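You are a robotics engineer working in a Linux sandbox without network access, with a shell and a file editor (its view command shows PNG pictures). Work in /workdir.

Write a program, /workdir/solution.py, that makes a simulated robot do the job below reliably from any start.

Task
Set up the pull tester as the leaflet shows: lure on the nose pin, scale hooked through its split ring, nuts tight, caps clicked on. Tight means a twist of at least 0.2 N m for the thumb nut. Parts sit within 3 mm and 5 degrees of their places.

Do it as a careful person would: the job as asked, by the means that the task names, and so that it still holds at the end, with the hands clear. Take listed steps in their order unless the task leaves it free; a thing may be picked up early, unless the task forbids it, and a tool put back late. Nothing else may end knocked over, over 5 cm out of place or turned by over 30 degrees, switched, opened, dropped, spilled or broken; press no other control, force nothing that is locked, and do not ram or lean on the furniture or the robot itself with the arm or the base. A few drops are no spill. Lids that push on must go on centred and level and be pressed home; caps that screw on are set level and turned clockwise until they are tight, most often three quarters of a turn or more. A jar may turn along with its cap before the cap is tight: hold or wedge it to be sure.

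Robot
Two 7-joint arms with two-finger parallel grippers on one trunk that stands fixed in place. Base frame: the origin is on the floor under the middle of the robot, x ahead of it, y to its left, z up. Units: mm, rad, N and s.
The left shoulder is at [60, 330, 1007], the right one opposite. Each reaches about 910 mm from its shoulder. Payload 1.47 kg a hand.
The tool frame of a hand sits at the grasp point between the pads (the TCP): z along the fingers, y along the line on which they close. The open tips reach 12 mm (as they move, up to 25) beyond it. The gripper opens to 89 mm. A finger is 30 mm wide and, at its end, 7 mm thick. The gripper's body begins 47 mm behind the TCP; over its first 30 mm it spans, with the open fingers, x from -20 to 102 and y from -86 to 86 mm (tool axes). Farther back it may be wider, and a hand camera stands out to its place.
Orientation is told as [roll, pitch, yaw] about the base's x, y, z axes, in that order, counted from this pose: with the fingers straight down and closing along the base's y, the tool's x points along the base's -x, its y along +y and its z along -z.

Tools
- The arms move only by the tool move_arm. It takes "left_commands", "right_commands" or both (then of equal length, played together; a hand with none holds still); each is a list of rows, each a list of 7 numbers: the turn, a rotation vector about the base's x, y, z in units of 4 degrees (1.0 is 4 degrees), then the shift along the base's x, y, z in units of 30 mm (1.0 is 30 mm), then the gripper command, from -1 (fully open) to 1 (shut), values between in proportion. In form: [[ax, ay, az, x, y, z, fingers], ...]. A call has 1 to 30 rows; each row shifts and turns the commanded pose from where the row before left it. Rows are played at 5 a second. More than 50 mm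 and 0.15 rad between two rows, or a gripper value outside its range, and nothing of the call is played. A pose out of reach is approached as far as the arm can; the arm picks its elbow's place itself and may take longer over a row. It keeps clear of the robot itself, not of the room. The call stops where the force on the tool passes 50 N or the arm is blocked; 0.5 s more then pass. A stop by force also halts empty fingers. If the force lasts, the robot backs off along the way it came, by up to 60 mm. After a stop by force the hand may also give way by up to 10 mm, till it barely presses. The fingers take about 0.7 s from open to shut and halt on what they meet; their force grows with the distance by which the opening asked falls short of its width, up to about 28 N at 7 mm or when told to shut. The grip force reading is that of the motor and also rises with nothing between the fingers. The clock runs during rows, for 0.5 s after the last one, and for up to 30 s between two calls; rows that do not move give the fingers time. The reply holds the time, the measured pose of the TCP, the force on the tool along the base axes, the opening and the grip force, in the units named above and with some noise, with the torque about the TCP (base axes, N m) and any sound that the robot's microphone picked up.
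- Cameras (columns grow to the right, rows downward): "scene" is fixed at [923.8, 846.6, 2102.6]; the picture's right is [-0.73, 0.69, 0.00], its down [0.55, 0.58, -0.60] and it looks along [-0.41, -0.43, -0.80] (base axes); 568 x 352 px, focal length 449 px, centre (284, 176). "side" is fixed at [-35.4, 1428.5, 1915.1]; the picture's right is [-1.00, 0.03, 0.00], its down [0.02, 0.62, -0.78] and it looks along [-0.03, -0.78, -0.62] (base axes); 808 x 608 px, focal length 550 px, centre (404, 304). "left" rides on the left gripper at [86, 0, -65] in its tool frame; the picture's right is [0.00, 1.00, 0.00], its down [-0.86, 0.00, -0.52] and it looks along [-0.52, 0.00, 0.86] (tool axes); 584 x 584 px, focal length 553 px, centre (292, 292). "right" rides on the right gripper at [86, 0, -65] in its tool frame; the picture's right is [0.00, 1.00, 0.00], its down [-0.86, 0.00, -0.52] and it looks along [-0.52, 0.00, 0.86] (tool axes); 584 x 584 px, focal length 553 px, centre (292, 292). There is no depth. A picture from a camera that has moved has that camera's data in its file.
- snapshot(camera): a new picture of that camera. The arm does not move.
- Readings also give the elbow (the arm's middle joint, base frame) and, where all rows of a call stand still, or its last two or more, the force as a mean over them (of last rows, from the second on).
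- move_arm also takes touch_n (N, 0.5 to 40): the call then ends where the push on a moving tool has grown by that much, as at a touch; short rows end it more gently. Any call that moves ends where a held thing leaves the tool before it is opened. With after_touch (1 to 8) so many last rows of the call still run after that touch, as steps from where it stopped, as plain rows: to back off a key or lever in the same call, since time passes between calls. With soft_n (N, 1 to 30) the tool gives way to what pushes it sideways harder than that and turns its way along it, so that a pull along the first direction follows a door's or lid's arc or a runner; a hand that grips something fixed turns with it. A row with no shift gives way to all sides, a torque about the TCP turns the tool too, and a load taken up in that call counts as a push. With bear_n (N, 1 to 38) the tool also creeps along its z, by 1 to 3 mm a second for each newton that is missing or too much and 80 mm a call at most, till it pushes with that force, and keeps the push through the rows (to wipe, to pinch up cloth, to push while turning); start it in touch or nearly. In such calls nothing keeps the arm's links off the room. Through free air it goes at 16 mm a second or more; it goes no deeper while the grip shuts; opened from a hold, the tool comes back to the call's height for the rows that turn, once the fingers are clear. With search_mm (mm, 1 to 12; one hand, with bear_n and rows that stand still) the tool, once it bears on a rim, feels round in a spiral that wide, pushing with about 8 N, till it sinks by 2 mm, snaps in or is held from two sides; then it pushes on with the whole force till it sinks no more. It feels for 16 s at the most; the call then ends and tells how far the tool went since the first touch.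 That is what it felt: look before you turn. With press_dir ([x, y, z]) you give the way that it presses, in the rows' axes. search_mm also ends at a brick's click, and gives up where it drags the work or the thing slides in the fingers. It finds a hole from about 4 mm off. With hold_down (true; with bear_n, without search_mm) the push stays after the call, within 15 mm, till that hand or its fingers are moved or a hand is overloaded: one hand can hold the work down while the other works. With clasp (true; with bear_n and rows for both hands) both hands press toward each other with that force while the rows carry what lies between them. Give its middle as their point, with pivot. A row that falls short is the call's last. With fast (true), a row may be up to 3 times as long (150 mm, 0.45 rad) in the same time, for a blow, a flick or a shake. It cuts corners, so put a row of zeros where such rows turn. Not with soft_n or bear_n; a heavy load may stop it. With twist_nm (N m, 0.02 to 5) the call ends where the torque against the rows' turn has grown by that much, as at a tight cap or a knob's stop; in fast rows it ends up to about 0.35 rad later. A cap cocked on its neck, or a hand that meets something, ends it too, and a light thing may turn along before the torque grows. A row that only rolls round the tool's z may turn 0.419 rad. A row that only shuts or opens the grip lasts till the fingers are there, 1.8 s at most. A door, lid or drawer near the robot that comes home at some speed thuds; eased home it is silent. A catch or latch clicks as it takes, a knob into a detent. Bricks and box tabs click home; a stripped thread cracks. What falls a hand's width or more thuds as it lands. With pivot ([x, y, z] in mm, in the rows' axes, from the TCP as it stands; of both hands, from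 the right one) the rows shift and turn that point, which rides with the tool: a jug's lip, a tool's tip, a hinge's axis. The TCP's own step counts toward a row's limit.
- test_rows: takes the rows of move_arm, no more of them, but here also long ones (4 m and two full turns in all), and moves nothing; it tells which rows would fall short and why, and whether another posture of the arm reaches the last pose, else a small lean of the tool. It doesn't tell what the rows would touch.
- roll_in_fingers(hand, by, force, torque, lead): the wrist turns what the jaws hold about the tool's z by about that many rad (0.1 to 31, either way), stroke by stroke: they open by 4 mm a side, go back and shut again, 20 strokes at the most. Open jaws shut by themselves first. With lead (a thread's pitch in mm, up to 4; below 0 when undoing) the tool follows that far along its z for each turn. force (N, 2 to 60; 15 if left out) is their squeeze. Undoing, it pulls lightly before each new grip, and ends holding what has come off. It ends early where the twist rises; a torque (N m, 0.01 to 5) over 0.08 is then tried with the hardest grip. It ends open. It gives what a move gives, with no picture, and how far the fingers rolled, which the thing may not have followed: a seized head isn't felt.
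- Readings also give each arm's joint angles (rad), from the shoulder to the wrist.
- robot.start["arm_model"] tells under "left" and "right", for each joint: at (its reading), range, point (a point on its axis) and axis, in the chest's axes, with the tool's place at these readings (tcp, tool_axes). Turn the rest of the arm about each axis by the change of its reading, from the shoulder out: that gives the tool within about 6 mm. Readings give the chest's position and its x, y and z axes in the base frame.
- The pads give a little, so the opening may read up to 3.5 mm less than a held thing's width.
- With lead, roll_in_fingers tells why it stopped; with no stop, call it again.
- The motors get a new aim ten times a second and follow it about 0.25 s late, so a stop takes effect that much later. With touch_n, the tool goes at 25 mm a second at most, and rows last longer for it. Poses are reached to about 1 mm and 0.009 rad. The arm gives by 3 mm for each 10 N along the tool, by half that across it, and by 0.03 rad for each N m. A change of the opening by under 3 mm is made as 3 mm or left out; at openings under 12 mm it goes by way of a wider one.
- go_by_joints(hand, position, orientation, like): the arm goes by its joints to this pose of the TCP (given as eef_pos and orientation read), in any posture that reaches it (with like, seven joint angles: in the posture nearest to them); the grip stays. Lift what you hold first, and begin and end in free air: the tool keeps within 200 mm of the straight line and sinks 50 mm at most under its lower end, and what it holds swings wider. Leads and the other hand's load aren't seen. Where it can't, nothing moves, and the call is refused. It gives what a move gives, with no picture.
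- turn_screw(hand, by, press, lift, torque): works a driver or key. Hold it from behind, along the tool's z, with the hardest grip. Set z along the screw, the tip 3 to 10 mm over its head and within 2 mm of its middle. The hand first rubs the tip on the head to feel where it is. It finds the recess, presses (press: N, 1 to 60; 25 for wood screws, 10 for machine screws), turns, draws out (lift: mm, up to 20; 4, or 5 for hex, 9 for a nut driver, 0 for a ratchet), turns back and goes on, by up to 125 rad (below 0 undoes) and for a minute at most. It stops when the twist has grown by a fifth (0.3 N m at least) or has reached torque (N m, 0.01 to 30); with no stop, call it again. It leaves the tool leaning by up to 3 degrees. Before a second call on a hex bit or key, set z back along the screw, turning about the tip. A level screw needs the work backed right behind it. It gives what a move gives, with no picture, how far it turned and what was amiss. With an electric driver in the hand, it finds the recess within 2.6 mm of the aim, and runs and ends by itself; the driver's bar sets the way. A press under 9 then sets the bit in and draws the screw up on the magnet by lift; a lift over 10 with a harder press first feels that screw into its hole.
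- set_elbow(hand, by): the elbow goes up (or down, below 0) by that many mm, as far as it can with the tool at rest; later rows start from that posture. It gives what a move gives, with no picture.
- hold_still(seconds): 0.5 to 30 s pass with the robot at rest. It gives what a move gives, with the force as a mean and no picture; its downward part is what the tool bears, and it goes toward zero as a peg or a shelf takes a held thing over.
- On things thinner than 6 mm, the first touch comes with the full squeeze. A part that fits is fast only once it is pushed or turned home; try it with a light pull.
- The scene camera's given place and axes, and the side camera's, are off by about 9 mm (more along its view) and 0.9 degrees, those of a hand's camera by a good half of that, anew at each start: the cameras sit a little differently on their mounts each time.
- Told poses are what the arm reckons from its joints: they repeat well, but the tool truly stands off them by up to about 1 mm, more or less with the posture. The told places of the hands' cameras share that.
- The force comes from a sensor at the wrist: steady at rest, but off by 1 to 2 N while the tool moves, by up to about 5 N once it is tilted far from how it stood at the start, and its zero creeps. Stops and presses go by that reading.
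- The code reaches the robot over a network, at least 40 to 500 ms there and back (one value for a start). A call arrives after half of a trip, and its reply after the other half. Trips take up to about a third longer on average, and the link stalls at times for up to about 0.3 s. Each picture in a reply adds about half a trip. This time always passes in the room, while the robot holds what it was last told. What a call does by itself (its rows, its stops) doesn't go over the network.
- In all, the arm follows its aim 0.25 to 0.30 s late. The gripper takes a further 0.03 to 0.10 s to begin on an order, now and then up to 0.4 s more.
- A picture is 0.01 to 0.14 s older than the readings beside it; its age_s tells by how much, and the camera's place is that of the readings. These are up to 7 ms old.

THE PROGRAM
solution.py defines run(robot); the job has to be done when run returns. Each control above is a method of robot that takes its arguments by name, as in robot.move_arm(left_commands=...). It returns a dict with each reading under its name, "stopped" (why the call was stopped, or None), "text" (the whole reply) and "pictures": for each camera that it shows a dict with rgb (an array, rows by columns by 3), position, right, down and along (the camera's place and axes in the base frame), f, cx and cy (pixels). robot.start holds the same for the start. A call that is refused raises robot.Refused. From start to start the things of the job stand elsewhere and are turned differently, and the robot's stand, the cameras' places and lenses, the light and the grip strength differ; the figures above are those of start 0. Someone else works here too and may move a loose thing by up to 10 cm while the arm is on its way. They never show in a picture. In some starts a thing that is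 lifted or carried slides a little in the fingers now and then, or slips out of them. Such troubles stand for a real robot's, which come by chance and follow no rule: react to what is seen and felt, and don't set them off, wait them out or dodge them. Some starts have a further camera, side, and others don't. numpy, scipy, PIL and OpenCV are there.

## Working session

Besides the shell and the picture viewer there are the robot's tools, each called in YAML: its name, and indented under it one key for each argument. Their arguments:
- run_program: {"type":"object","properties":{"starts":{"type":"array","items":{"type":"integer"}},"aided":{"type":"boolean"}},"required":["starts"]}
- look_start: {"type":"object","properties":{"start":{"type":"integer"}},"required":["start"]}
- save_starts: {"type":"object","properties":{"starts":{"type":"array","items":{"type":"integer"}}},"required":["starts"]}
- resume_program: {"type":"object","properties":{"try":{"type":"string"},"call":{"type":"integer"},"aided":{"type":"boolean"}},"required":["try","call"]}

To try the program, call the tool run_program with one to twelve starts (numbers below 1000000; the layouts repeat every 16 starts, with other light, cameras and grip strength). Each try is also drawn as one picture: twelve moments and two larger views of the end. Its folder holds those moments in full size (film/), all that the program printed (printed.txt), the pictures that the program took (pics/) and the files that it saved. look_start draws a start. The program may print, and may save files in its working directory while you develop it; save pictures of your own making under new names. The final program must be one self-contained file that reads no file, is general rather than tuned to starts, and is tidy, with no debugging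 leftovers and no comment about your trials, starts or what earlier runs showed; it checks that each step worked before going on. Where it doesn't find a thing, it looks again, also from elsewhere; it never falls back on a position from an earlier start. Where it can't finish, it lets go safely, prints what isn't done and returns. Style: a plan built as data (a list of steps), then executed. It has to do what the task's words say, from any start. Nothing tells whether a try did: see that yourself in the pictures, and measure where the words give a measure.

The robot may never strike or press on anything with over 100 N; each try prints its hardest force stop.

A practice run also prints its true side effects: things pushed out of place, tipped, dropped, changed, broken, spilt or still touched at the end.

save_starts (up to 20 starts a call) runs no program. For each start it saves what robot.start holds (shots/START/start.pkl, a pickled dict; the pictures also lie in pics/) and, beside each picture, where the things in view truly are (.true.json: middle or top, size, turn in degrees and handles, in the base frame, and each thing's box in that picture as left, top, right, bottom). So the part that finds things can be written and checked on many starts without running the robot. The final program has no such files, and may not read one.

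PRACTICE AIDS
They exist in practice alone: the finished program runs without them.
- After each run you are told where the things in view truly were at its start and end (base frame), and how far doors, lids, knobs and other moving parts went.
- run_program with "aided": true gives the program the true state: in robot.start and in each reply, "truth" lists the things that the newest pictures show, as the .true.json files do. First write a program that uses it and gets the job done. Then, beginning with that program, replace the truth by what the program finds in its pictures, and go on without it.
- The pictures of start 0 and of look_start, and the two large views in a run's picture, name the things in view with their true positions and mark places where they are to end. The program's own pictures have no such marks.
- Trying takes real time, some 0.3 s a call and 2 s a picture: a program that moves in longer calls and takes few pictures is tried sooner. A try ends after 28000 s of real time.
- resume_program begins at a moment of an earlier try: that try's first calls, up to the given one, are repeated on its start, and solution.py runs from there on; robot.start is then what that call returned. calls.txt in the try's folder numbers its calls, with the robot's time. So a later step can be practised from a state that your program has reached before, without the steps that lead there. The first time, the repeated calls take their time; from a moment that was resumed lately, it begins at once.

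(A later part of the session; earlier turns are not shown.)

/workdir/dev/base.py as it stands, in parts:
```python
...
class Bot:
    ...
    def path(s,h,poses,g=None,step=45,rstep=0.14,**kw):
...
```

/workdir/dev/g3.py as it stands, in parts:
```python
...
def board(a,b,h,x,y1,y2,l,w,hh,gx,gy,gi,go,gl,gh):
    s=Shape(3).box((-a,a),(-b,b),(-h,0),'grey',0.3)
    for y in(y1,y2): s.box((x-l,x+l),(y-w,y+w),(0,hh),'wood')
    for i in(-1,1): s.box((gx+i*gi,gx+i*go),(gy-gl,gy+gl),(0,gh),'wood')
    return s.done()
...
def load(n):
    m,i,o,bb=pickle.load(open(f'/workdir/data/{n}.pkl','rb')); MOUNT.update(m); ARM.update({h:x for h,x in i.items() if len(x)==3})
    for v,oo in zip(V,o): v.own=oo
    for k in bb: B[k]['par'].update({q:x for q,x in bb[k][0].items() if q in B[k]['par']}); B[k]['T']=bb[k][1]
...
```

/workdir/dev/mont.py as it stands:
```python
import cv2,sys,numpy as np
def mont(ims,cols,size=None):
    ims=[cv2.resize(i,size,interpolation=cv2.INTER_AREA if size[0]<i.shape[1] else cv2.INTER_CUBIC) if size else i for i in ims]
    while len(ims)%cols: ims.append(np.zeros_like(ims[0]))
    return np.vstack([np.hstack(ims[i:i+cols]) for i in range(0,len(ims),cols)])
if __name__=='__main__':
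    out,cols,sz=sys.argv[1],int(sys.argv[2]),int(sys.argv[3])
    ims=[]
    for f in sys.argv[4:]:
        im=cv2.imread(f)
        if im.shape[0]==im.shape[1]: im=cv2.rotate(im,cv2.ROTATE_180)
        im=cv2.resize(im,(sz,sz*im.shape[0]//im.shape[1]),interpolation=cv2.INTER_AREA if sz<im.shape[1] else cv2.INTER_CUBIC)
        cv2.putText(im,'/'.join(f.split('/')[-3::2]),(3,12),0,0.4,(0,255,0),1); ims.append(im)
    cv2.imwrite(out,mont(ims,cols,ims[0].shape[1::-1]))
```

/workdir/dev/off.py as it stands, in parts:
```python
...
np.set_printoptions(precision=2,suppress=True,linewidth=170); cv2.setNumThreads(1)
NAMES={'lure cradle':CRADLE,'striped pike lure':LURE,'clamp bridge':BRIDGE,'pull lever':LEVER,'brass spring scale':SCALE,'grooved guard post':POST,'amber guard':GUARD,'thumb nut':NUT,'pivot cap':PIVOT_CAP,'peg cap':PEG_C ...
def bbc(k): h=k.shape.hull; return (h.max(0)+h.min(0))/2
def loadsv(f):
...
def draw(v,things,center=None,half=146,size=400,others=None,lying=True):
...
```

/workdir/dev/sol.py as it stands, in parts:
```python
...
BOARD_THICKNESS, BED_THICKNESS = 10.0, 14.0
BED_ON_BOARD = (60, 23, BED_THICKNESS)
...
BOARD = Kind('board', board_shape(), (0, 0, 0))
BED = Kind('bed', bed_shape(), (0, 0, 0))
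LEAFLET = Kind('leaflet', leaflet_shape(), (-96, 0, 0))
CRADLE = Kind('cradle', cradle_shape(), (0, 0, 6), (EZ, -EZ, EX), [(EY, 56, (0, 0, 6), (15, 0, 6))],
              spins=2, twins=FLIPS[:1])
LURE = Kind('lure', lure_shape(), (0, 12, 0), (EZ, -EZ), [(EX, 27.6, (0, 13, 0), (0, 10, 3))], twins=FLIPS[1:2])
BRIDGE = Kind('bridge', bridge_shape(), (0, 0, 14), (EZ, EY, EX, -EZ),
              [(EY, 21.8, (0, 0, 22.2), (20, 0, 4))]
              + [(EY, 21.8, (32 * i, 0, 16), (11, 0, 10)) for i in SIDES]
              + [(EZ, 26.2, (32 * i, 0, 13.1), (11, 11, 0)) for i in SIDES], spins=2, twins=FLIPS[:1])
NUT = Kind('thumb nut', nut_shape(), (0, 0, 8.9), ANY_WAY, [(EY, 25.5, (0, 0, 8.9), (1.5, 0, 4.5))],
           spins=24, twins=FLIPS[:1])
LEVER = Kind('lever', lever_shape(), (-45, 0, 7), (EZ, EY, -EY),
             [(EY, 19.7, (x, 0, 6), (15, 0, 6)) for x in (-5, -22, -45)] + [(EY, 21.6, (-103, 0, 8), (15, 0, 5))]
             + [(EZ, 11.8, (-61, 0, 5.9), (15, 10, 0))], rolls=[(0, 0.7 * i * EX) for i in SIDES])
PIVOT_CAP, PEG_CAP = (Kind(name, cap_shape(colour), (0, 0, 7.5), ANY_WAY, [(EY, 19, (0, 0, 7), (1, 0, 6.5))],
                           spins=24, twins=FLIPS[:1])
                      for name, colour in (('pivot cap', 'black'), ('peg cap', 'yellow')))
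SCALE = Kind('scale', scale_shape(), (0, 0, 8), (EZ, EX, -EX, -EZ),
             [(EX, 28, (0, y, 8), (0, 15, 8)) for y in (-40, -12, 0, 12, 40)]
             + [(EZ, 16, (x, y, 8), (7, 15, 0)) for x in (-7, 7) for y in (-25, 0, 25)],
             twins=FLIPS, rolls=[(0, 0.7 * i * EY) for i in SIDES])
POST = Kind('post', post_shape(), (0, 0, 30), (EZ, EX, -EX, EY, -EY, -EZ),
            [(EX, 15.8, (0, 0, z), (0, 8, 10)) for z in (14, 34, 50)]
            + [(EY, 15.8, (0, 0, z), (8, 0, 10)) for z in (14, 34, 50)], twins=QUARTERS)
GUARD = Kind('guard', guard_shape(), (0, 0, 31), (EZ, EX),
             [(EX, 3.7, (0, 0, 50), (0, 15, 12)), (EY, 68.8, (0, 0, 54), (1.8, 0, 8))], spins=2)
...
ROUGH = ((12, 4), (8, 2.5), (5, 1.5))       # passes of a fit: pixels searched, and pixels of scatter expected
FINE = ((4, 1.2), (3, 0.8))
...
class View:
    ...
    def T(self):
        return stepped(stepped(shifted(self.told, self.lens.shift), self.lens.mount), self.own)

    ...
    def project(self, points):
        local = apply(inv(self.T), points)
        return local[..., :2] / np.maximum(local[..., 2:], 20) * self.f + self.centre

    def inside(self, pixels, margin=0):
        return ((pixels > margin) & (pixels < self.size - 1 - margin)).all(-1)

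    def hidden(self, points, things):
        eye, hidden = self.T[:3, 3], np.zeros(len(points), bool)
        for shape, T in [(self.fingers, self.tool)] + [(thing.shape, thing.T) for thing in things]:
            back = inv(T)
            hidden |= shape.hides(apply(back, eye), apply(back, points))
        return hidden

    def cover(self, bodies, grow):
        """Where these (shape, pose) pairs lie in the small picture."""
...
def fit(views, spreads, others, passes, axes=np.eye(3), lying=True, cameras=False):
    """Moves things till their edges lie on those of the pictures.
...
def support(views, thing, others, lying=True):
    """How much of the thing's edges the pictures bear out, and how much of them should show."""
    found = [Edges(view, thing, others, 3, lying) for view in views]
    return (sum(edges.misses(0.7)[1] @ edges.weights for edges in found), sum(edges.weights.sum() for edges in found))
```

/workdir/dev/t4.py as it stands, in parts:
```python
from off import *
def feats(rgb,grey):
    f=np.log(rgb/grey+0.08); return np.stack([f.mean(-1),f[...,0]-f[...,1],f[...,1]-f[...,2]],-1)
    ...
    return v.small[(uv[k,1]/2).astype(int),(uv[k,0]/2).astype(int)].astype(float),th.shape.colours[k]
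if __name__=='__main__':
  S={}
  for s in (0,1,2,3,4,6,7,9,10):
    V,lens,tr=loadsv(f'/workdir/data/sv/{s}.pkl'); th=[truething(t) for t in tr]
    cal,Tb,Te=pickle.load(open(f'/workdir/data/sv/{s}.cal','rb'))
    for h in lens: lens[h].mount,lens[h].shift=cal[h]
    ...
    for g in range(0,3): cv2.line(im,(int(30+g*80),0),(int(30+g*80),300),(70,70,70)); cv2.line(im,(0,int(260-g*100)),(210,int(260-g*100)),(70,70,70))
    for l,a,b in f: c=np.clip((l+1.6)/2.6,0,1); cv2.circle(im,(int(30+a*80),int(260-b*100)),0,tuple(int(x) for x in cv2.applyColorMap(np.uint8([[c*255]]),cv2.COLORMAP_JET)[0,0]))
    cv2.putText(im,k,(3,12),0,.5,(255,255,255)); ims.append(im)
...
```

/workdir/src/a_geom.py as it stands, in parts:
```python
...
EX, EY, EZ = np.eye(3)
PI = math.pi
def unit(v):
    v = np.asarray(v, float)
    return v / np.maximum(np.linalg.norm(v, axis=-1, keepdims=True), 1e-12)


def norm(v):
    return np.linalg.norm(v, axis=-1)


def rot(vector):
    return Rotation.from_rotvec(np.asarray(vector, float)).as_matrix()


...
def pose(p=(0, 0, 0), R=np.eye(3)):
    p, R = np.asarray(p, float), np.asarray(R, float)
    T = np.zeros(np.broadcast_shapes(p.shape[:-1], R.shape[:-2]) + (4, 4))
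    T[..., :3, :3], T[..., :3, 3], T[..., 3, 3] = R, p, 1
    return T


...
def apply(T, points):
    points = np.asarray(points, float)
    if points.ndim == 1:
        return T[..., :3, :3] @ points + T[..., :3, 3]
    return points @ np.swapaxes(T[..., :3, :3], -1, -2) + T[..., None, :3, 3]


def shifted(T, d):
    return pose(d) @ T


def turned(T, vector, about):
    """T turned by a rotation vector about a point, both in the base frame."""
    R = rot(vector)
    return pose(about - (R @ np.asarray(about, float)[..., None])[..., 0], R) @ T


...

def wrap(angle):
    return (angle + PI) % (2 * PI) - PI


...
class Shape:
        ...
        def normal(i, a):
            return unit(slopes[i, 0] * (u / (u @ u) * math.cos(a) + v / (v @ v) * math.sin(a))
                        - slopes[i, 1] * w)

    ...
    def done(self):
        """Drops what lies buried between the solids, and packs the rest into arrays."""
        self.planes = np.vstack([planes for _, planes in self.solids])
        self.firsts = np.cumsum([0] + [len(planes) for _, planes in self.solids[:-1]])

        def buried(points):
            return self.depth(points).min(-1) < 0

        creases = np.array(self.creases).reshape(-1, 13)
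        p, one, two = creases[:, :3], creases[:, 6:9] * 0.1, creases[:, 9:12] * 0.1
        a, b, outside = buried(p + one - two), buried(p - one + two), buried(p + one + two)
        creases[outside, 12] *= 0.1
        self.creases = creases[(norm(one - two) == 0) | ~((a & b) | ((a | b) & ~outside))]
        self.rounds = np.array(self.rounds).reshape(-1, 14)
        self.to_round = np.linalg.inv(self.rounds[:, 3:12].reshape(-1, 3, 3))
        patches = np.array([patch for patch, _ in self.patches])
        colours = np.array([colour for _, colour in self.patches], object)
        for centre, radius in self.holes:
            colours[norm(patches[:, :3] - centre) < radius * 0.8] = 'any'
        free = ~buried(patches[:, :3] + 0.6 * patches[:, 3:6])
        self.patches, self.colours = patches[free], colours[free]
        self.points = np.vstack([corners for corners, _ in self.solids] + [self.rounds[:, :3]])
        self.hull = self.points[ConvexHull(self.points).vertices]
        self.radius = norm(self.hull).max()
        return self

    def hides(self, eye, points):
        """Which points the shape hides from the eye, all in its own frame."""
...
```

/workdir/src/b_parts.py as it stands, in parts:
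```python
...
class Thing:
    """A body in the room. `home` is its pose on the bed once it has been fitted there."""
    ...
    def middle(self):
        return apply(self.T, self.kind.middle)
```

View /workdir/pics/m.png

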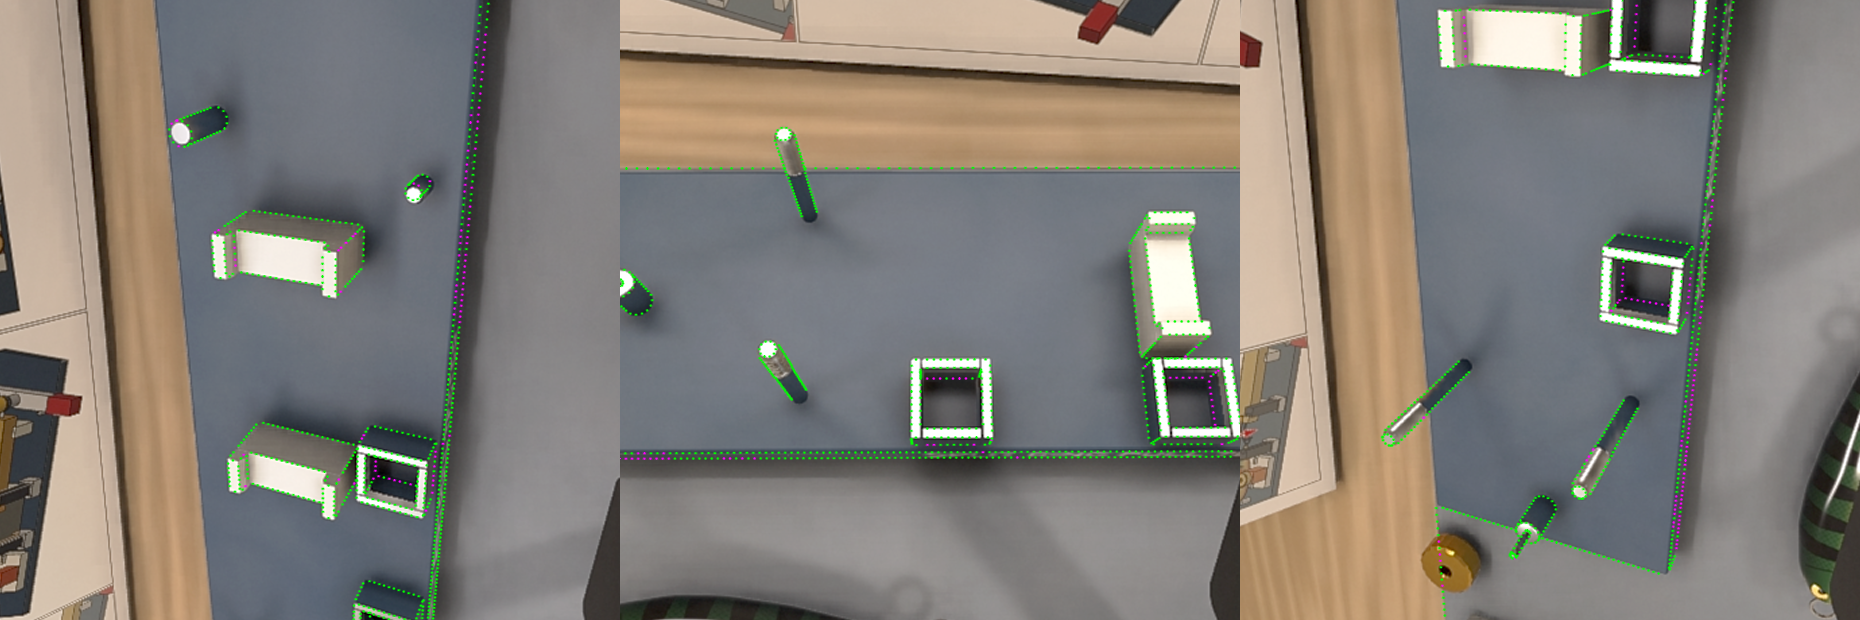

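```bash
cat /tmp/bash_jobs.1000/e733b085afdf/stdout /tmp/bash_jobs.1000/e733b085afdf/stderr; top -bn1 | head -12
```

```text
top - 09:00:20 up  1:56,  0 users,  load average: 1.00, 0.93, 0.57
Tasks: 83 total, 2 running, 81 sleep, 0 d-sleep, 0 stopped, 0 zombie
%Cpu(s): 50.0 us,  2.4 sy,  0.0 ni, 47.6 id,  0.0 wa,  0.0 hi,  0.0 si,  0.0 st 
MiB Mem :   3984.7 total,   3524.1 free,    492.9 used,    183.4 buff/cache     
MiB Swap:      0.0 total,      0.0 free,      0.0 used.   3491.9 avail Mem 

  PID USER      PR  NI    VIRT    RES    SHR S  %CPU  %MEM     TIME+ COMMAND
 2475 agent     20   0  504552 203144  49452 R  97.9   5.0   9:48.39 python3.13
 2496 agent     20   0    8484   5652   3392 R   4.9   0.1   0:00.01 top
    1 root      10 -10   62372  11720   9216 S   0.0   0.3   0:18.62 process_a+
    2 root      20   0       0      0      0 S   0.0   0.0   0:00.01 kthreadd
    3 root      20   0       0      0      0 S   0.0   0.0   0:00.00 pool_work+
```

```bash
kill -- -$(cat /tmp/bash_jobs.1000/e733b085afdf/pid); cd /workdir/dev && sed -i 's/cv2.applyColorMap(np.uint8(\[\[c\*255\]\]),cv2.COLORMAP_JET)\[0,0\]/JET[int(c*255)]/; s/^def feats/JET=cv2.applyColorMap(np.arange(256,dtype=np.uint8)[None],cv2.COLORMAP_JET)[0]\ndef feats/' t4.py && time timeout 200 python3 t4.py
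```

```text
0 [(array([92., 85., 84.]), array([72, 85, 88, 78, 75, 84, 82, 94, 90, 92, 93])), (array([88., 82., 82.]), array([82, 79, 83, 86, 86, 86, 77, 80, 84, 83, 79, 83]))]
1 [(array([128. , 122. , 120.5]), array([122, 126, 113,  91, 116, 107, 107, 116])), (array([119., 119., 121.]), array([122, 119, 113, 105, 110, 118, 114, 110, 100, 118]))]
2 [(array([91., 84., 78.]), array([94, 77, 84, 84, 89, 78, 78, 78, 83, 81])), (array([92., 87., 80.]), array([87, 86, 99, 90, 85, 83, 86, 81, 90, 88, 87, 82]))]
3 [(array([91., 88., 90.]), array([86, 92, 88, 87, 74, 85, 92, 90, 90, 86, 94])), (array([93., 91., 94.]), array([91, 92, 90, 93, 86, 94, 98, 80, 87, 86, 87, 92]))]
4 [(array([81., 80., 76.]), array([79, 83, 80, 64, 74, 75, 76, 77, 77, 73, 68])), (array([96., 90., 81.]), array([93, 81, 90, 86, 81, 83, 81, 76, 83]))]
6 [(array([106., 102., 102.]), array([101, 102, 106, 108,  88, 107,  97, 105, 108, 105, 102])), (array([120. , 117.5, 115. ]), array([117, 120, 110, 105, 115, 113, 117, 122, 115, 119, 112, 124]))]
7 [(array([79., 75., 70.]), array([75, 75, 82, 72, 69, 78, 75, 78, 77, 80])), (array([94., 92., 88.]), array([ 93,  88,  92, 101,  96, 100,  92,  82,  89,  89]))]
9 [(array([84., 84., 87.]), array([84, 79, 84, 78, 70, 84, 71, 82, 80, 81, 86])), (array([85., 84., 87.]), array([87, 78, 84, 87, 76, 98, 80, 88, 88, 88, 74]))]
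10 [(array([99., 95., 93.]), array([98, 95, 86, 91, 82, 96, 82, 83, 89])), (array([89., 87., 87.]), array([86, 87, 89, 79, 92, 92, 84, 76, 83, 78, 80, 88, 84]))]
real	0m48.920s
user	0m47.419s
sys	0m1.351s
```

View /workdir/pics/m.png

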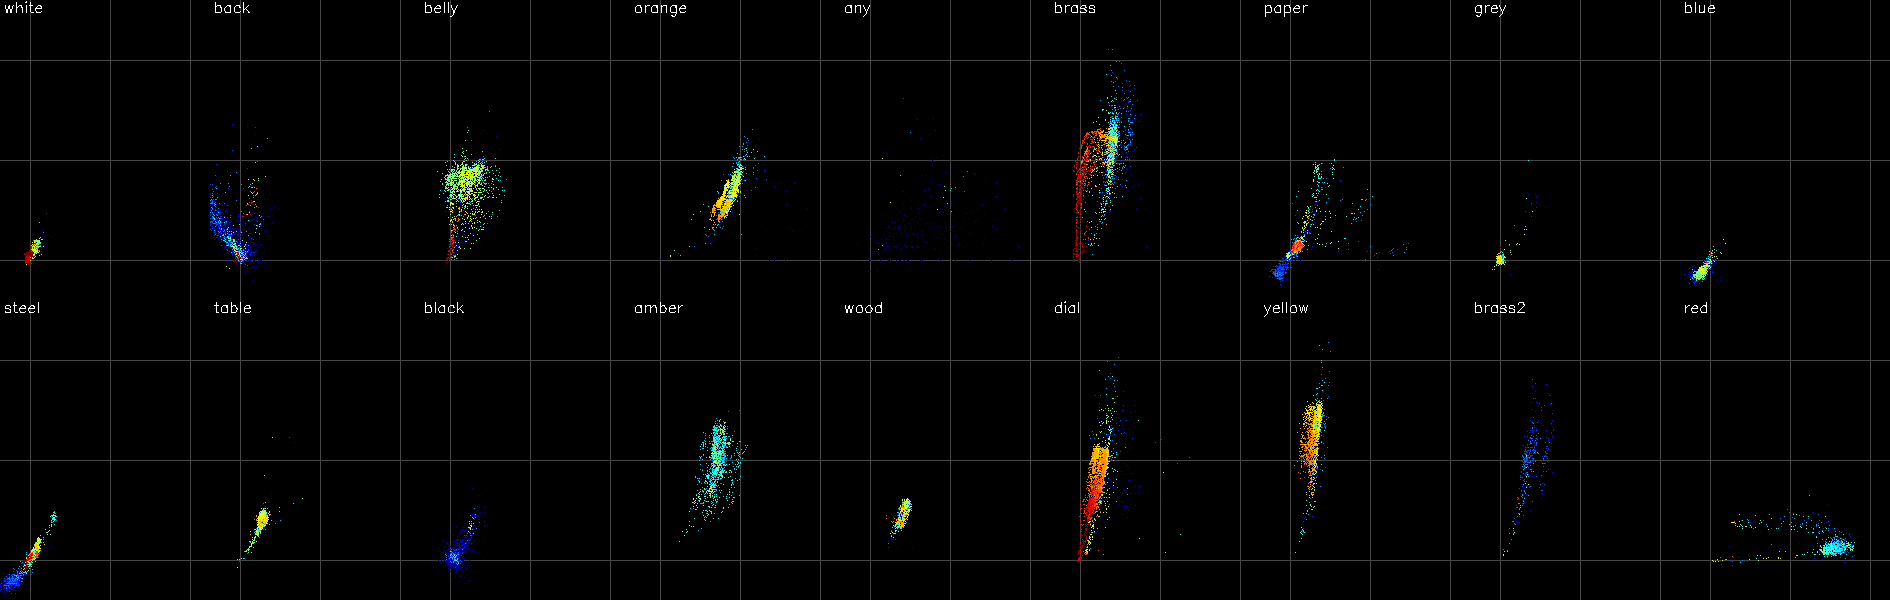

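```bash
cd /workdir/dev && cat > t5.py <<'E'
import pickle,numpy as np
S=pickle.load(open('/workdir/data/col.pkl','rb')); S['brass']=np.vstack([S['brass'],S.pop('brass2')])
rng=np.random.default_rng(0)
def gmm(f,k):
    best=None
    for tr in range(4):
        mu=f[rng.choice(len(f),k)]; sd=np.tile(f.std(0),(k,1)); w=np.ones(k)/k
        for it in range(40):
            p=w*np.exp(-.5*(((f[:,None]-mu)/sd)**2).sum(2))/sd.prod(1); tot=p.sum(1,keepdims=True)+0.15; r=p/tot
            n=r.sum(0)+1e-6; w=n/n.sum(); mu=r.T@f/n[:,None]; sd=np.sqrt((r[:,:,None]*(f[:,None]-mu)**2).sum(0)/n[:,None]+np.array([.05,.02,.02])**2)
        if best is None or np.log(tot).sum()>best[0]: best=(np.log(tot).sum(),w,mu,sd)
    return best[1:]
for c,k in dict(table=1,wood=1,grey=1,blue=1,white=2,black=1,steel=3,paper=2,red=1,orange=2,amber=2,brass=4,dial=3,yellow=2,belly=2,back=2).items():
    f=S[c][rng.permutation(len(S[c]))[:4000]]; w,mu,sd=gmm(f,k)
    print(c,[tuple(np.r_[a,b,d].round(2).tolist()) for a,b,d in zip(w,mu,sd)])
E
python3 t5.py; python3 - <<'E'
import sys; sys.path.insert(0,'/workdir/dev')
from off import *
from t4 import feats
V,lens,tr=loadsv('/workdir/data/sv/2.pkl'); print('teal',np.median(feats(V[0].small[20:90,40:80].reshape(-1,3),np.array([91,84,78.])),0))
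E
```

```text
table [(1.0, 0.03, 0.28, 0.4, 0.21, 0.03, 0.04)]
wood [(1.0, -0.27, 0.41, 0.46, 0.53, 0.05, 0.09)]
grey [(1.0, 0.01, 0.0, 0.0, 0.18, 0.02, 0.02)]
blue [(1.0, -0.19, -0.1, -0.11, 0.18, 0.04, 0.03)]
white [(0.69, 0.94, -0.0, 0.05, 0.11, 0.03, 0.04), (0.31, -0.03, 0.06, 0.11, 0.38, 0.03, 0.04)]
black [(1.0, -1.23, 0.05, 0.03, 0.47, 0.05, 0.06)]
steel [(0.22, -1.2, -0.21, -0.21, 0.27, 0.07, 0.05), (0.41, 0.63, -0.01, -0.01, 0.6, 0.04, 0.04), (0.37, 0.09, 0.07, 0.09, 0.36, 0.03, 0.05)]
paper [(0.25, -0.87, -0.02, 0.02, 0.42, 0.11, 0.13), (0.75, 0.48, 0.1, 0.14, 0.18, 0.04, 0.03)]
red [(1.0, -0.65, 1.56, 0.12, 0.28, 0.09, 0.04)]
orange [(0.47, 0.17, 0.8, 0.55, 0.1, 0.06, 0.07), (0.53, -0.26, 0.93, 0.74, 0.37, 0.06, 0.1)]
amber [(0.34, -0.53, 0.68, 0.79, 0.22, 0.14, 0.19), (0.66, -0.57, 0.74, 1.11, 0.25, 0.07, 0.14)]
brass [(0.45, -0.32, 0.4, 1.18, 0.37, 0.04, 0.13), (0.16, 0.86, -0.01, 0.51, 0.18, 0.04, 0.32), (0.16, 0.43, 0.18, 1.08, 0.21, 0.1, 0.16), (0.23, -0.99, 0.43, 1.1, 0.22, 0.11, 0.32)]
dial [(0.29, 0.6, 0.16, 0.61, 0.14, 0.05, 0.1), (0.61, 0.27, 0.26, 0.97, 0.13, 0.06, 0.12), (0.1, 0.58, 0.06, 0.18, 0.4, 0.06, 0.13)]
yellow [(0.53, 0.27, 0.27, 1.17, 0.14, 0.06, 0.2), (0.47, -0.23, 0.35, 1.37, 0.42, 0.04, 0.15)]
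belly [(0.71, -0.22, 0.21, 0.79, 0.2, 0.14, 0.11), (0.29, -0.59, 0.14, 0.45, 0.87, 0.13, 0.26)]
back [(0.46, -1.27, -0.22, 0.39, 0.36, 0.19, 0.16), (0.54, -0.95, 0.02, 0.08, 0.87, 0.08, 0.07)]
teal [-0.38 -0.42 -0.1 ]
```

```bash
cd /workdir && cat > src/d_search.py <<'E'


# ---------------------------------------------------------------------------
# Finding things by their colours
# ---------------------------------------------------------------------------

# Against the board's grey, as logarithms: lightness, red over green, green over blue; then the spread of each.
COLOURS = {
    'wood': [(0.0, 0.28, 0.40, 0.3, 0.045, 0.06), (-0.35, 0.37, 0.47, 0.5, 0.06, 0.09)],
    'grey': [(0.0, 0.0, 0.0, 0.25, 0.035, 0.035)],
    'blue': [(-0.2, -0.10, -0.11, 0.25, 0.05, 0.05)],
    'cloth': [(-0.45, -0.42, -0.10, 0.35, 0.12, 0.07)],
    'white': [(0.9, 0.0, 0.05, 0.2, 0.05, 0.06), (0.3, 0.06, 0.11, 0.4, 0.04, 0.05)],
    'black': [(-1.3, 0.04, 0.03, 0.45, 0.08, 0.09)],
    'steel': [(-0.8, -0.1, -0.1, 0.5, 0.15, 0.15), (0.6, 0.0, 0.0, 0.5, 0.05, 0.06), (-0.1, 0.06, 0.08, 0.45, 0.06, 0.08)],
    'paper': [(0.45, 0.10, 0.14, 0.3, 0.05, 0.05), (-0.9, -0.02, 0.02, 0.45, 0.12, 0.14)],
    'red': [(-0.65, 1.53, 0.12, 0.4, 0.18, 0.08)],
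    'orange': [(0.2, 0.76, 0.54, 0.2, 0.11, 0.09), (-0.3, 0.93, 0.74, 0.45, 0.09, 0.13)],
    'amber': [(-0.4, 0.64, 0.78, 0.35, 0.13, 0.17), (-0.55, 0.74, 1.1, 0.35, 0.09, 0.18)],
    'brass': [(-0.3, 0.40, 1.2, 0.4, 0.06, 0.2), (0.85, 0.0, 0.6, 0.2, 0.06, 0.3),
              (0.45, 0.18, 1.08, 0.25, 0.12, 0.2), (-1.1, 0.42, 1.05, 0.35, 0.13, 0.32)],
    'dial': [(0.6, 0.14, 0.6, 0.2, 0.07, 0.15), (0.2, 0.27, 0.98, 0.3, 0.08, 0.16), (-0.6, 0.35, 1.0, 0.5, 0.1, 0.3)],
    'yellow': [(0.3, 0.25, 1.15, 0.2, 0.08, 0.22), (-0.25, 0.35, 1.37, 0.45, 0.06, 0.18)],
    'belly': [(-0.25, 0.21, 0.8, 0.35, 0.16, 0.14), (-1.0, 0.1, 0.45, 0.6, 0.15, 0.28)],
    'back': [(-1.3, -0.22, 0.39, 0.45, 0.2, 0.18), (-1.5, 0.0, 0.1, 0.5, 0.1, 0.1)],
}
BACKGROUND = ('wood', 'grey', 'blue', 'cloth')
TABLE_HEIGHT = 740.0
CELL = 3.0


def colour_odds(view):
    """For each colour, a picture of the log odds (within -2 and 2) that a pixel has it."""
    if view.colours is None:
        r, g, b = np.log(np.float32(view.small / view.lens.grey + 0.08)).transpose(2, 0, 1)
        features = ((r + g + b) / 3, r - g, g - b)
        likely = {name: sum(np.exp(-0.5 * sum(((f - m) / s) ** 2 for f, m, s in zip(features, row[:3], row[3:])))
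                            / math.prod(row[3:]) for row in rows) / len(rows) for name, rows in COLOURS.items()}
        shares = {name: likely[name] * (1 if name in BACKGROUND else 0.04) for name in COLOURS}
        total = sum(shares.values())
        view.colours = {name: np.float16(np.clip(np.log((likely[name] + 0.01) / (total - shares[name] + 1)), -2, 2))
                        for name in COLOURS if name not in BACKGROUND}
        view.colours['any'] = np.zeros(r.shape, np.float16)
    return view.colours


class Grid:
    """Square cells on the table."""

    def __init__(self, middle, half, cell):
        self.origin, self.cell = np.subtract(middle[:2], half), cell
        self.shape = tuple(int(2 * h / cell) + 1 for h in half)

    def points(self, z):
        cells = np.indices(self.shape).transpose(1, 2, 0)
        return np.dstack([self.origin + cells * self.cell, np.full(self.shape, z)])

    def index(self, points):
        cells = np.rint((points[..., :2] - self.origin) / self.cell).astype(int)
        return np.clip(cells[..., 0], 0, self.shape[0] - 1), np.clip(cells[..., 1], 0, self.shape[1] - 1)

    def chart(self, views, pictures, z):
        """The mean of the views' pictures over the level z, and where it is known; the last channel weighs them."""
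        points = self.points(z)
        total = sum(cv2.remap(picture, np.float32(view.project(points) / 2 - 0.25), None, cv2.INTER_LINEAR)
                    for view, picture in zip(views, pictures))
        return total[..., :-1] / np.maximum(total[..., -1:], 1), np.minimum(total[..., -1], 1)


class Ground(Grid):
    """The height of the table and of these things on it, their outlines grown by so many mm."""

    def __init__(self, middle, table, things, grow=0):
        super().__init__(middle, (420, 800), 1.0)
        self.table, self.heights = table, np.full(self.shape, table, np.float32)
        solids = [apply(thing.T, corners) for thing in things for corners, _ in thing.shape.solids]
        for corners in sorted(solids, key=lambda corners: corners[:, 2].max()):
            outline = cv2.convexHull(np.column_stack(self.index(corners)[::-1]).astype(np.int32))
            cv2.fillConvexPoly(self.heights, outline, float(corners[:, 2].max()))
        self.heights = (cv2.dilate if grow > 0 else cv2.erode)(self.heights, np.ones((2 * abs(grow) + 1,) * 2, np.uint8))

    def gap(self, points):
        """By how much the lowest of the points (last axis but one) clears the ground."""
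        return (points[..., 2] - self.heights[self.index(points)]).min(-1)

    def drop(self, shape, poses):
        return shifted(poses, -self.gap(apply(poses, shape.skin))[..., None] * EZ)


def slide(chart, template):
    return cv2.filter2D(np.float32(chart), -1, np.float32(template), borderType=cv2.BORDER_CONSTANT)


def find_board(views):
    """The pose of the board, which with the bed on it is the one large thing that is not the table's warm colour."""
    grid, pictures = Grid((680, 0), (420, 800), 4.0), []
    for view in views:
        warmth = np.log((view.small[..., 0] + 6.0) / (view.small[..., 2] + 6.0))
        shown = ~view.cover([(view.fingers, view.tool)], 6)
        cold = np.clip(np.percentile(warmth[shown], 85) - warmth, 0, 1)
        pictures.append(np.float32(np.dstack([cold * shown, shown])))
    cold, known = grid.chart(views, pictures, TABLE_HEIGHT + 15)
    best, cells = (0, None), Grid((0, 0), (280, 400), grid.cell).points(0)
    for yaw in np.radians(np.arange(-24, 25, 3)):
        local = cells @ rot(yaw * EZ)
        on_board = (np.abs(local[..., :2]) < (120, 350)).all(-1)
        on_bed = (np.abs(local - BED_ON_BOARD)[..., :2] < (50, 180)).all(-1)
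        template = 0.66 * on_board + 0.3 * on_bed
        gain = 2 * slide(cold[..., 0], template) - slide(known, template ** 2)
        share = gain.max() / (template ** 2).sum()
        if share > best[0]:
            place = grid.points(TABLE_HEIGHT + BOARD_THICKNESS)[np.unravel_index(gain.argmax(), gain.shape)]
            best = (share, pose(place, rot(yaw * EZ)))
    return best[1] if best[0] > 0.45 else None


def board_grey(views, board, bed):
    points = apply(board.T, board.shape.patches[(board.shape.colours == 'grey') & (board.shape.patches[:, 5] > 0), :3])
    samples = []
    for view in views:
        pixels = view.project(points)
        u, v = (pixels[view.inside(pixels, 10) & ~view.hidden(points, [bed])] / 2).astype(int).T
        samples.append(view.small[v, u])
    return np.median(np.vstack(samples), axis=0)


class Search:
    """What some views say about where a part of one kind may be, the other things being where they are."""

    def __init__(self, kind, views, others, ground):
        self.kind, self.views, self.others, self.ground = kind, views, others, ground
        self.names, codes = np.unique(kind.shape.colours, return_inverse=True)
        self.random = np.random.default_rng(0)
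        areas = kind.shape.patches[:, 6]
        count = 2000 if kind is LEAFLET else 260
        picked = np.searchsorted(np.cumsum(areas), (np.arange(count) + self.random.random(count)) / count * areas.sum())
        self.patches, self.codes, self.area = kind.shape.patches[picked], codes[picked], areas.sum() / count
        self.pictures = [self.evidence(view) for view in views]

    def evidence(self, view):
        odds = colour_odds(view)
        picture = np.float32(np.dstack([odds[name] for name in self.names] + [odds['any'] + 1]))
        for thing in self.others:
            if thing.kind not in (BOARD, BED) and view.inside(view.project(thing.middle), -400):
                taken = view.cover([(thing.shape, thing.T)], 2)
                if thing.kind is not LEAFLET:
                    taken &= np.max([odds[name] for name in set(thing.shape.colours) - {'any'}], axis=0) > -1
                picture[taken] = np.append(np.full(len(self.names), -0.2), 0.3)
        picture[view.cover([(view.fingers, view.tool)], 2)] = 0
        picture[[0, -1]] = picture[:, [0, -1]] = 0
        return picture

    def weigh(self, poses):
        """For each pose: the mean odds over what shows, the area that a view shows, and how many views see it."""
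        points, normals = apply(poses, self.patches[:, :3]), self.patches[:, 3:6] @ np.swapaxes(poses[..., :3, :3], -1, -2)
        odds, seen, whole = np.zeros((3,) + poses.shape[:-2])
        for view, picture in zip(self.views, self.pictures):
            facing = np.maximum((normals * unit(view.T[:3, 3] - points)).sum(-1), 0) * self.area
            pixels = np.clip(view.project(points) / 2 + 0.25, 0, view.size // 2 - 1).astype(int)
            u, v = pixels[..., 0], pixels[..., 1]
            weights = picture[v, u, -1]
            odds += (picture[v, u, self.codes] * facing).sum(-1)
            seen += (weights * facing).sum(-1)
            whole += (weights * facing).sum(-1) / facing.sum(-1)
        return odds / np.maximum(seen, 1), seen / np.maximum(whole, 1), whole

    def score(self, poses):
        odds, area, _ = self.weigh(poses)
        upright = np.max([poses[..., 2, :3] @ rest[2] for rest in self.kind.rests or [np.eye(3)]], axis=0)
        if self.kind.round:
            upright = np.maximum(np.abs(poses[..., 2, 2]), norm(poses[..., 2, :2]))
        return area * (odds - 1.2 * (1 - upright))

    def guesses(self, grid, count):
        """The best matches of the part's outline from above, in each way that it may lie."""
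        found, half = [], (self.kind.shape.radius // CELL + 4) * CELL
        stencil = Grid((0, 0), (half, half), CELL)
        for rest in self.kind.rests:
            patches = self.kind.shape.patches
            low, high = np.percentile(self.kind.shape.hull @ rest[2], (0, 100))
            chart, _ = grid.chart(self.views, self.pictures, self.ground.table + 5 + 0.55 * (high - low))
            areas = np.maximum(patches[:, 3:6] @ rest[2], 0) * patches[:, 6]
            turns, matches = [], []
            for yaw in np.arange(0, 2 * PI / (2 if self.kind.round else 1), PI / (4 if self.kind.round else 16)):
                turns.append(rot(yaw * EZ) @ rest)
                template = np.zeros((len(self.names),) + stencil.shape)
                cells = stencil.index((patches[:, :3] - self.kind.middle) @ turns[-1].T)
                np.add.at(template, (np.searchsorted(self.names, self.kind.shape.colours), *cells), areas)
                matches.append(sum(slide(chart[..., i], layer) for i, layer in enumerate(template)) / areas.sum())
            best, which = np.max(matches, axis=0), np.argmax(matches, axis=0)
            peaks = np.argwhere((best == cv2.dilate(best, np.ones((9, 9), np.uint8))) & (best > 0.02))
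            for i, j in sorted(peaks, key=lambda peak: -best[tuple(peak)])[:count]:
                R = turns[which[i, j]]
                found.append(pose(np.append(grid.origin + grid.cell * np.array([i, j]), 0) - R @ self.kind.middle, R))
        return np.array(found).reshape(-1, 4, 4)

    def climb(self, poses, shift=5.0, turn=0.2, tilt=0.2, rounds=9):
        """Improves each pose by trying many near it, and nearer with each round. Returns them best first."""
        parents = np.repeat(self.ground.drop(self.kind.shape, poses)[:, None], 4, axis=1)
        for narrow in 0.75 ** np.arange(rounds):
            tried = np.tile(parents, (1, 10, 1, 1)).reshape(-1, 4, 4)
            steps = self.random.normal(size=(len(poses), 40, 6)) * narrow * [shift, shift, 0, tilt, tilt, turn]
            steps *= self.random.random(steps.shape) < 0.6
            steps[:, :4] = 0
            steps = steps.reshape(-1, 6)
            tried = shifted(turned(tried, steps[:, 3:], apply(tried, self.kind.middle)), steps[:, :3])
            tried = self.ground.drop(self.kind.shape, tried).reshape(len(poses), 40, 4, 4)
            scores = self.score(tried)
            parents = np.take_along_axis(tried, np.argsort(-scores, axis=1)[:, :4, None, None], axis=1)
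        return parents[np.argsort(-scores.max(1)), 0]

    def seeing(self, thing):
        return [view for view in self.views if view.inside(view.project(thing.shape.hull @ thing.T[:3, :3].T
                                                                        + thing.T[:3, 3]), 5).any()]

    def sharpen(self, T, passes):
        """The thing fitted to the edges, and its merit."""
        thing = Thing(self.kind, T)
        views = self.seeing(thing)
        fit(views, {thing: [3, 3, 3 if len(views) > 1 else 1, 0.1, 0.1, 0.2]}, self.others, passes)
        borne, due = support(views, thing, self.others)
        odds, area, _ = self.weigh(thing.T)
        thing.odds, thing.borne = odds, borne / max(due, 1)
        return thing, (borne - 0.2 * due) / max(len(views), 1) + 0.015 * odds * area

    def settle(self, poses):
        """The best of these poses and of their twins, or None if it does not look like the part."""
        fitted = [self.sharpen(T, ROUGH[1:] + FINE) for T in poses]
        best = max(fitted, key=lambda pair: pair[1])[0]
        for twin in self.kind.twins:
            T = self.ground.drop(self.kind.shape, best.T @ twin) if self.kind is LEVER else best.T @ twin
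            fitted.append(self.sharpen(T, ROUGH[2:] + FINE))
        best = max(fitted, key=lambda pair: pair[1])[0]
        best.merits = [merit for _, merit in fitted]
        return best if best.odds > 0.3 and best.borne > 0.15 else None

    def find(self, middle, half):
        guesses = self.guesses(Grid(middle, half, CELL), 3)
        if not len(guesses):
            return None
        guesses = self.climb(guesses, rounds=3)[:4]
        guesses = self.climb(guesses, 3, 0.12, 0.15)
        scores = self.score(guesses)
        return self.settle(guesses[scores >= scores[0] - 0.2 * abs(scores[0])][:3])
E
python3 - <<'E'
s=open('/workdir/src/a_geom.py').read()
s=s.replace('''        self.radius = norm(self.hull).max()
''','''        self.radius = norm(self.hull).max()
        self.cloud = np.vstack([self.points, self.creases[:, :3], self.patches[:, :3]])
        self.skin = np.vstack([thinned(self.hull, 5), thinned(self.cloud, 14)])
''')
s=s.replace('''def wrap(angle):''','''def thinned(points, cell):
    """One of the points for each cube of that size."""
    return points[np.unique(np.floor(points / cell), axis=0, return_index=True)[1]]


def wrap(angle):''')
open('/workdir/src/a_geom.py','w').write(s)
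E
cd dev && cat > t6.py <<'E'
from off import *
ORDER=[CRADLE,SCALE,LEVER,BRIDGE,LURE,GUARD,POST,POST,NUT,NUT,PEG_CAP,PIVOT_CAP]
def cmp(th,tr):
    c=apply(th.T,bbc(th.kind)); t=min([t for t in tr if NAMES[t['name']] is th.kind] or [None],key=lambda t:norm(c-t['centre']) if t else 0)
    if not t: return 'no truth',True
    tilt=np.degrees(np.arccos(th.T[2,2])); ax=th.T[:3,1]; yaw=np.degrees(np.arctan2(-ax[1],-ax[0])); dy=(yaw-t['yaw']+180)%360-180
    if len(th.kind.spins)==2: dy=(dy+90)%180-90
    if th.kind.round or t['tilt']>60: dy=0
    d=c-t['centre']; bad=norm(d)>3 or abs(tilt-t['tilt'])>5 or abs(dy)>4
    return f"{d.round(1)} tilt {tilt:.0f}/{t['tilt']} dyaw {dy:.0f}",bad
if __name__=='__main__':
  ims=[]
  for s in sys.argv[1:]:
    V,lens,tr=loadsv(f'/workdir/data/sv/{s}.pkl'); SV=[v for v in V if v.tag=='survey']; t0=time.time()
    Tb=find_board([SV[1],SV[4]]); board=Thing(BOARD,Tb); bed=Thing(BED,Tb@pose(BED_ON_BOARD))
    e0=Tb[:3,3]-[t for t in tr if t['name']=='tester board'][0]['centre']
    cal,board.T,bed.T=pickle.load(open(f'/workdir/data/sv/{s}.cal','rb'))
    for h in lens: lens[h].mount,lens[h].shift=cal[h]; lens[h].grey=board_grey([v for v in SV if v.hand==h],board,bed)
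    board.T[2,3]=bed.T[2,3]-14; table=board.T[2,3]-10
    ground=Ground(board.T[:3,3],table,[board,bed],-2); things=[board,bed]
    S=Search(LEAFLET,SV,things,Ground(board.T[:3,3],table,[])); leaf=Thing(LEAFLET,S.climb((board.T@pose((255,-10,0)))[None],18,.06,0,12)[0])
    fit(SV,{leaf:[5,5,.01,1e-4,1e-4,.03]},things,ROUGH); things.append(leaf)
    print('==',s,'board',e0,'leaf',cmp(leaf,tr)[0],'%.1f'%(time.time()-t0)); q=[]
    for k in ORDER:
        th=Search(k,SV,things,ground).find(board.T[:3,3],(270,540))
        if th is None: print('  MISSING',k.name); continue
        things=things+[th]; txt,bad=cmp(th,tr); q.append('%s %.1f/%.2f'%(k.name[:3],th.odds,th.borne))
        if bad:
            print('  ',k.name,txt,np.round(th.merits,1))
            v=min(SV,key=lambda v:norm(v.project(th.middle)-292)); ims.append(draw(v,[th],th.middle,max(30,k.shape.radius*1.1),230,things))
    print('  ',' '.join(q),'%.1fs'%(time.time()-t0),flush=True)
  if ims: cv2.imwrite('/workdir/pics/m%s.png'%sys.argv[1],mont(ims[:24],8))
E
(timeout 500 python3 t6.py 0 1 2 3 > /tmp/a.txt 2>&1 &  timeout 500 python3 t6.py 4 6 7 9 10 > /tmp/b.txt 2>&1; wait); cat /tmp/a.txt /tmp/b.txt
```

```text
== 0 board [ 5. -6. -1.] leaf [-1.7 -0.9  0.3] tilt 0/0 dyaw -0 3.1
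   lever [ 4.5  0.6 -0.8] tilt 13/16 dyaw -4 [86.5 56.5]
   lure [-101.5 -658.3   -9.5] tilt 35/0 dyaw -135 [47.6 51.1 43.8]
   post [-147.1  -25.8  -25.2] tilt 83/0 dyaw 90 [64.6 63.1 37.6 41.6 41.7 40.9 44.8 63.9 38.5]
   post [-147.5   40.5  -26.1] tilt 95/0 dyaw 90 [53.6 54.1 50.9 28.6 25.7 20.5 26.6 28.8 39.1 24.9]
   thumb nut [-1.4  0.9  1.7] tilt 8/0 dyaw 0 [15.  51.1 44.8]
   peg cap [-1.7  0.5 -0.8] tilt 173/0 dyaw 0 [43.2 21.2 43.6 42.9]
   pivot cap [ 63.9 224.8   2.8] tilt 3/0 dyaw 0 [16.2 14.8 14.9 14.4]
   cra 1.9/0.75 sca 1.6/0.71 lev 1.0/0.51 bri 1.6/0.67 lur 1.4/0.44 gua 1.1/0.55 pos 1.7/0.72 pos 0.5/0.76 thu 1.3/0.76 thu 0.4/0.77 peg 1.7/0.57 piv 1.7/0.37 54.3s
== 1 board [ 1. -4. -1.] leaf [4.1 1.5 0.1] tilt 0/0 dyaw -2 2.9
   cradle [-0.   0.4 -3.8] tilt 178/0 dyaw 0 [255.4 256.  270.2]
   thumb nut [ 0.8  0.5 -1. ] tilt 6/0 dyaw 0 [48.8 53.9 38.9 51.7]
   peg cap [-0.6  0.1 -1.9] tilt 178/0 dyaw 0 [26.6 28.2 20.4 26.6]
  MISSING pivot cap
   cra 1.9/0.77 sca 1.4/0.73 lev 1.2/0.65 bri 1.8/0.72 lur 1.0/0.55 gua 0.9/0.60 pos 1.0/0.68 pos 1.7/0.63 thu 1.6/0.58 thu 1.3/0.76 peg 1.7/0.58 56.1s
== 2 board [ 1. -2. -1.] leaf [0.2 0.1 0.4] tilt 0/0 dyaw -0 2.4
   lever [-66.3 591.6   9.6] tilt 64/0 dyaw 16 [66.7 53.8 47.2]
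   lure [0.3 0.4 1.8] tilt 11/0 dyaw -0 [85.9 37.1 34.1]
   post [-146.6  223.5  -26.2] tilt 100/0 dyaw 90 [50.5 54.7 49.7 33.4 33.1 32.8 33.  32.9 57.  28.9]
   post [-147.4  121.8  -28. ] tilt 91/0 dyaw 90 [72.4 46.5 52.9 33.9 36.9 32.4 35.6 36.3 56.7 29.2]
   thumb nut [-0.9  0.5  3.9] tilt 167/22 dyaw 0 [19.9 29.7 22.6 29.1]
   peg cap [-0.6  1.2 -1.2] tilt 175/0 dyaw 0 [43.4 20.2 43.  43.6]
   pivot cap [ 4.  49.6  5.3] tilt 19/0 dyaw 0 [21.8 20.5 15.9 21.1]
   cra 2.0/0.78 sca 1.3/0.65 lev 0.6/0.77 bri 1.7/0.67 lur 0.8/0.68 gua 1.1/0.58 pos 1.5/0.78 pos 1.4/0.77 thu 1.6/0.69 thu 1.2/0.56 peg 1.6/0.60 piv 1.8/0.37 51.3s
== 3 board [ 1. -6. -1.] leaf [6.2 0.5 0. ] tilt 0/0 dyaw -0 2.8
   lure [ -54.4 -426.4    3.7] tilt 141/0 dyaw 20 [49.1 46.7 37.3]
   guard [-0.7 -5.1  0.5] tilt 21/0 dyaw 1 [33.3]
   post [225.9 -74.7  -5.1] tilt 99/0 dyaw -154 [44.5 59.1 56.2 34.6 46.5 42.1 46.5 39.4 55.9 34.4]
   post [-56.9 139.2 -16. ] tilt 83/0 dyaw 25 [52.7 53.1 60.  25.1 30.3 29.6 29.  30.1 42.6 15.2]
   thumb nut [-0.4  0.7  0.2] tilt 5/0 dyaw 0 [52.4 57.5 39.7 51.9]
   peg cap [ 0.3  0.4 -2.6] tilt 178/0 dyaw 0 [30.9 48.8 20.8 30.7]
   pivot cap [87.8 96.5  5.6] tilt 101/0 dyaw 0 [11.7 18.1 19.3 21.2]
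   cra 1.9/0.78 sca 1.3/0.67 lev 1.3/0.66 bri 1.7/0.71 lur 1.4/0.44 gua 0.8/0.36 pos 1.6/0.59 pos 0.9/0.74 thu 1.5/0.79 thu 1.4/0.75 peg 1.4/0.61 piv 1.7/0.39 52.4s
== 4 board [ 3. -2. -1.] leaf [-0.4  0.7 -0.6] tilt 0/0 dyaw 1 2.9
   lever [4.4 3.  4.7] tilt 17/0 dyaw -1 [97.8 45.2 62.3]
   lure [-0.9 -0.4 -0. ] tilt 6/16 dyaw 0 [72.1 59.3 43.9]
   post [-147.6 -113.4  -29.1] tilt 90/0 dyaw 90 [45.2 53.2 31.2 31.6 21.1 28.9 27.6 48.8 27.1]
   thumb nut [-1.1  1.   0. ] tilt 6/0 dyaw 0 [56.6 61.3 57.5]
   thumb nut [-257.9 -355.3   -9.5] tilt 163/0 dyaw 0 [13.  17.3 18.4 20.6]
  MISSING peg cap
   pivot cap [-0.   0.3 -2.7] tilt 179/0 dyaw 0 [32.4 19.  36.6 32.2]
   cra 1.9/0.77 sca 1.0/0.69 lev 1.0/0.58 bri 1.8/0.71 lur 0.8/0.59 gua 0.9/0.55 pos 0.7/0.81 pos 1.9/0.61 thu 1.5/0.79 thu 0.4/0.37 piv 1.3/0.56 54.1s
== 6 board [ 3. -4. -1.] leaf [ 3.   1.9 -0. ] tilt 0/0 dyaw 1 3.1
   lever [ 4.3 -0.7  2.6] tilt 17/9 dyaw 0 [78.2]
   post [ -72.1 -350.5  -20.2] tilt 92/0 dyaw -17 [56.2 48.  55.2 36.9 34.7 31.8 34.  36.8 55.9 28.2]
   post [ -69.1 -453.8  -14.5] tilt 100/0 dyaw -17 [33.1 48.1 25.  28.9 28.9 29.8 30.  48.8 21.8]
   pivot cap [-50.2 185.3  -0.8] tilt 93/0 dyaw 0 [14.8 20.3 17.4 14.9]
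   cra 1.8/0.78 sca 1.2/0.70 lev 1.0/0.50 bri 1.6/0.73 lur 1.1/0.67 gua 0.9/0.60 pos 0.6/0.78 pos 0.7/0.72 thu 1.7/0.71 thu 1.5/0.77 peg 1.8/0.79 piv 1.6/0.50 54.3s
== 7 board [ 3.  4. -1.] leaf [ 3.4 -1.   0.5] tilt 0/0 dyaw -1 2.5
   lever [-71.  846.   -5.6] tilt 90/32 dyaw -113 [47.6 37.7 24.9]
   post [-143.4   10.2  -20.3] tilt 81/0 dyaw 90 [64.7 54.6 72.3 26.7 30.8 30.6 31.4 30.5 45.9 28. ]
   post [-144.7  -61.5  -23.5] tilt 87/0 dyaw 90 [76.7 57.5 71.4 41.6 41.3 42.6 41.1 41.  70.2 40.3]
   peg cap [ 0.2  0.4 -2.4] tilt 179/0 dyaw 0 [29.9 17.3 32.  30.2]
   pivot cap [ 90.3 -78.7   6.8] tilt 11/0 dyaw 0 [17.1 16.5 16.8 16.3]
   cra 1.9/0.80 sca 1.1/0.74 lev 1.3/0.55 bri 1.6/0.77 lur 1.1/0.66 gua 0.8/0.62 pos 1.7/0.76 pos 1.8/0.80 thu 1.5/0.81 thu 1.5/0.70 peg 1.6/0.57 piv 1.8/0.39 53.8s
== 9 board [-1. -4. -1.] leaf [ 1.4 -0.8 -1.2] tilt 0/0 dyaw -1 2.6
   peg cap [-0.6  0.5 -2.5] tilt 178/0 dyaw 0 [33.1 23.5 35.2 32.8]
   pivot cap [-2.1  0.4 -4.5] tilt 171/0 dyaw 0 [34.6 19.6 35.1 34.3]
   cra 2.0/0.77 sca 1.4/0.69 lev 1.0/0.69 bri 1.5/0.67 lur 1.2/0.59 gua 0.8/0.56 pos 1.9/0.62 pos 1.8/0.60 thu 1.4/0.78 thu 1.4/0.75 peg 1.4/0.58 piv 0.8/0.53 52.4s
== 10 board [ 3.  4. -1.] leaf [ 0.   0.4 -0.3] tilt 0/0 dyaw 0 2.2
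   lever [4.1 0.4 5.5] tilt 19/0 dyaw 1 [111.4  63.4]
   lure [-0.5  0.7 -0.2] tilt 6/0 dyaw 0 [92.7 49.4]
   post [-0.4  0.3 -4.2] tilt 1/0 dyaw 1 [39.1 35.9 48.8 40.8 46.1 38.7 44.1 35.5 53.6]
   cra 1.9/0.79 sca 1.2/0.74 lev 1.0/0.55 bri 1.8/0.70 lur 0.4/0.72 gua 0.9/0.64 pos 1.7/0.77 pos 1.6/0.67 thu 1.6/0.81 thu 1.1/0.82 peg 1.7/0.81 piv 1.6/0.70 48.2s
```

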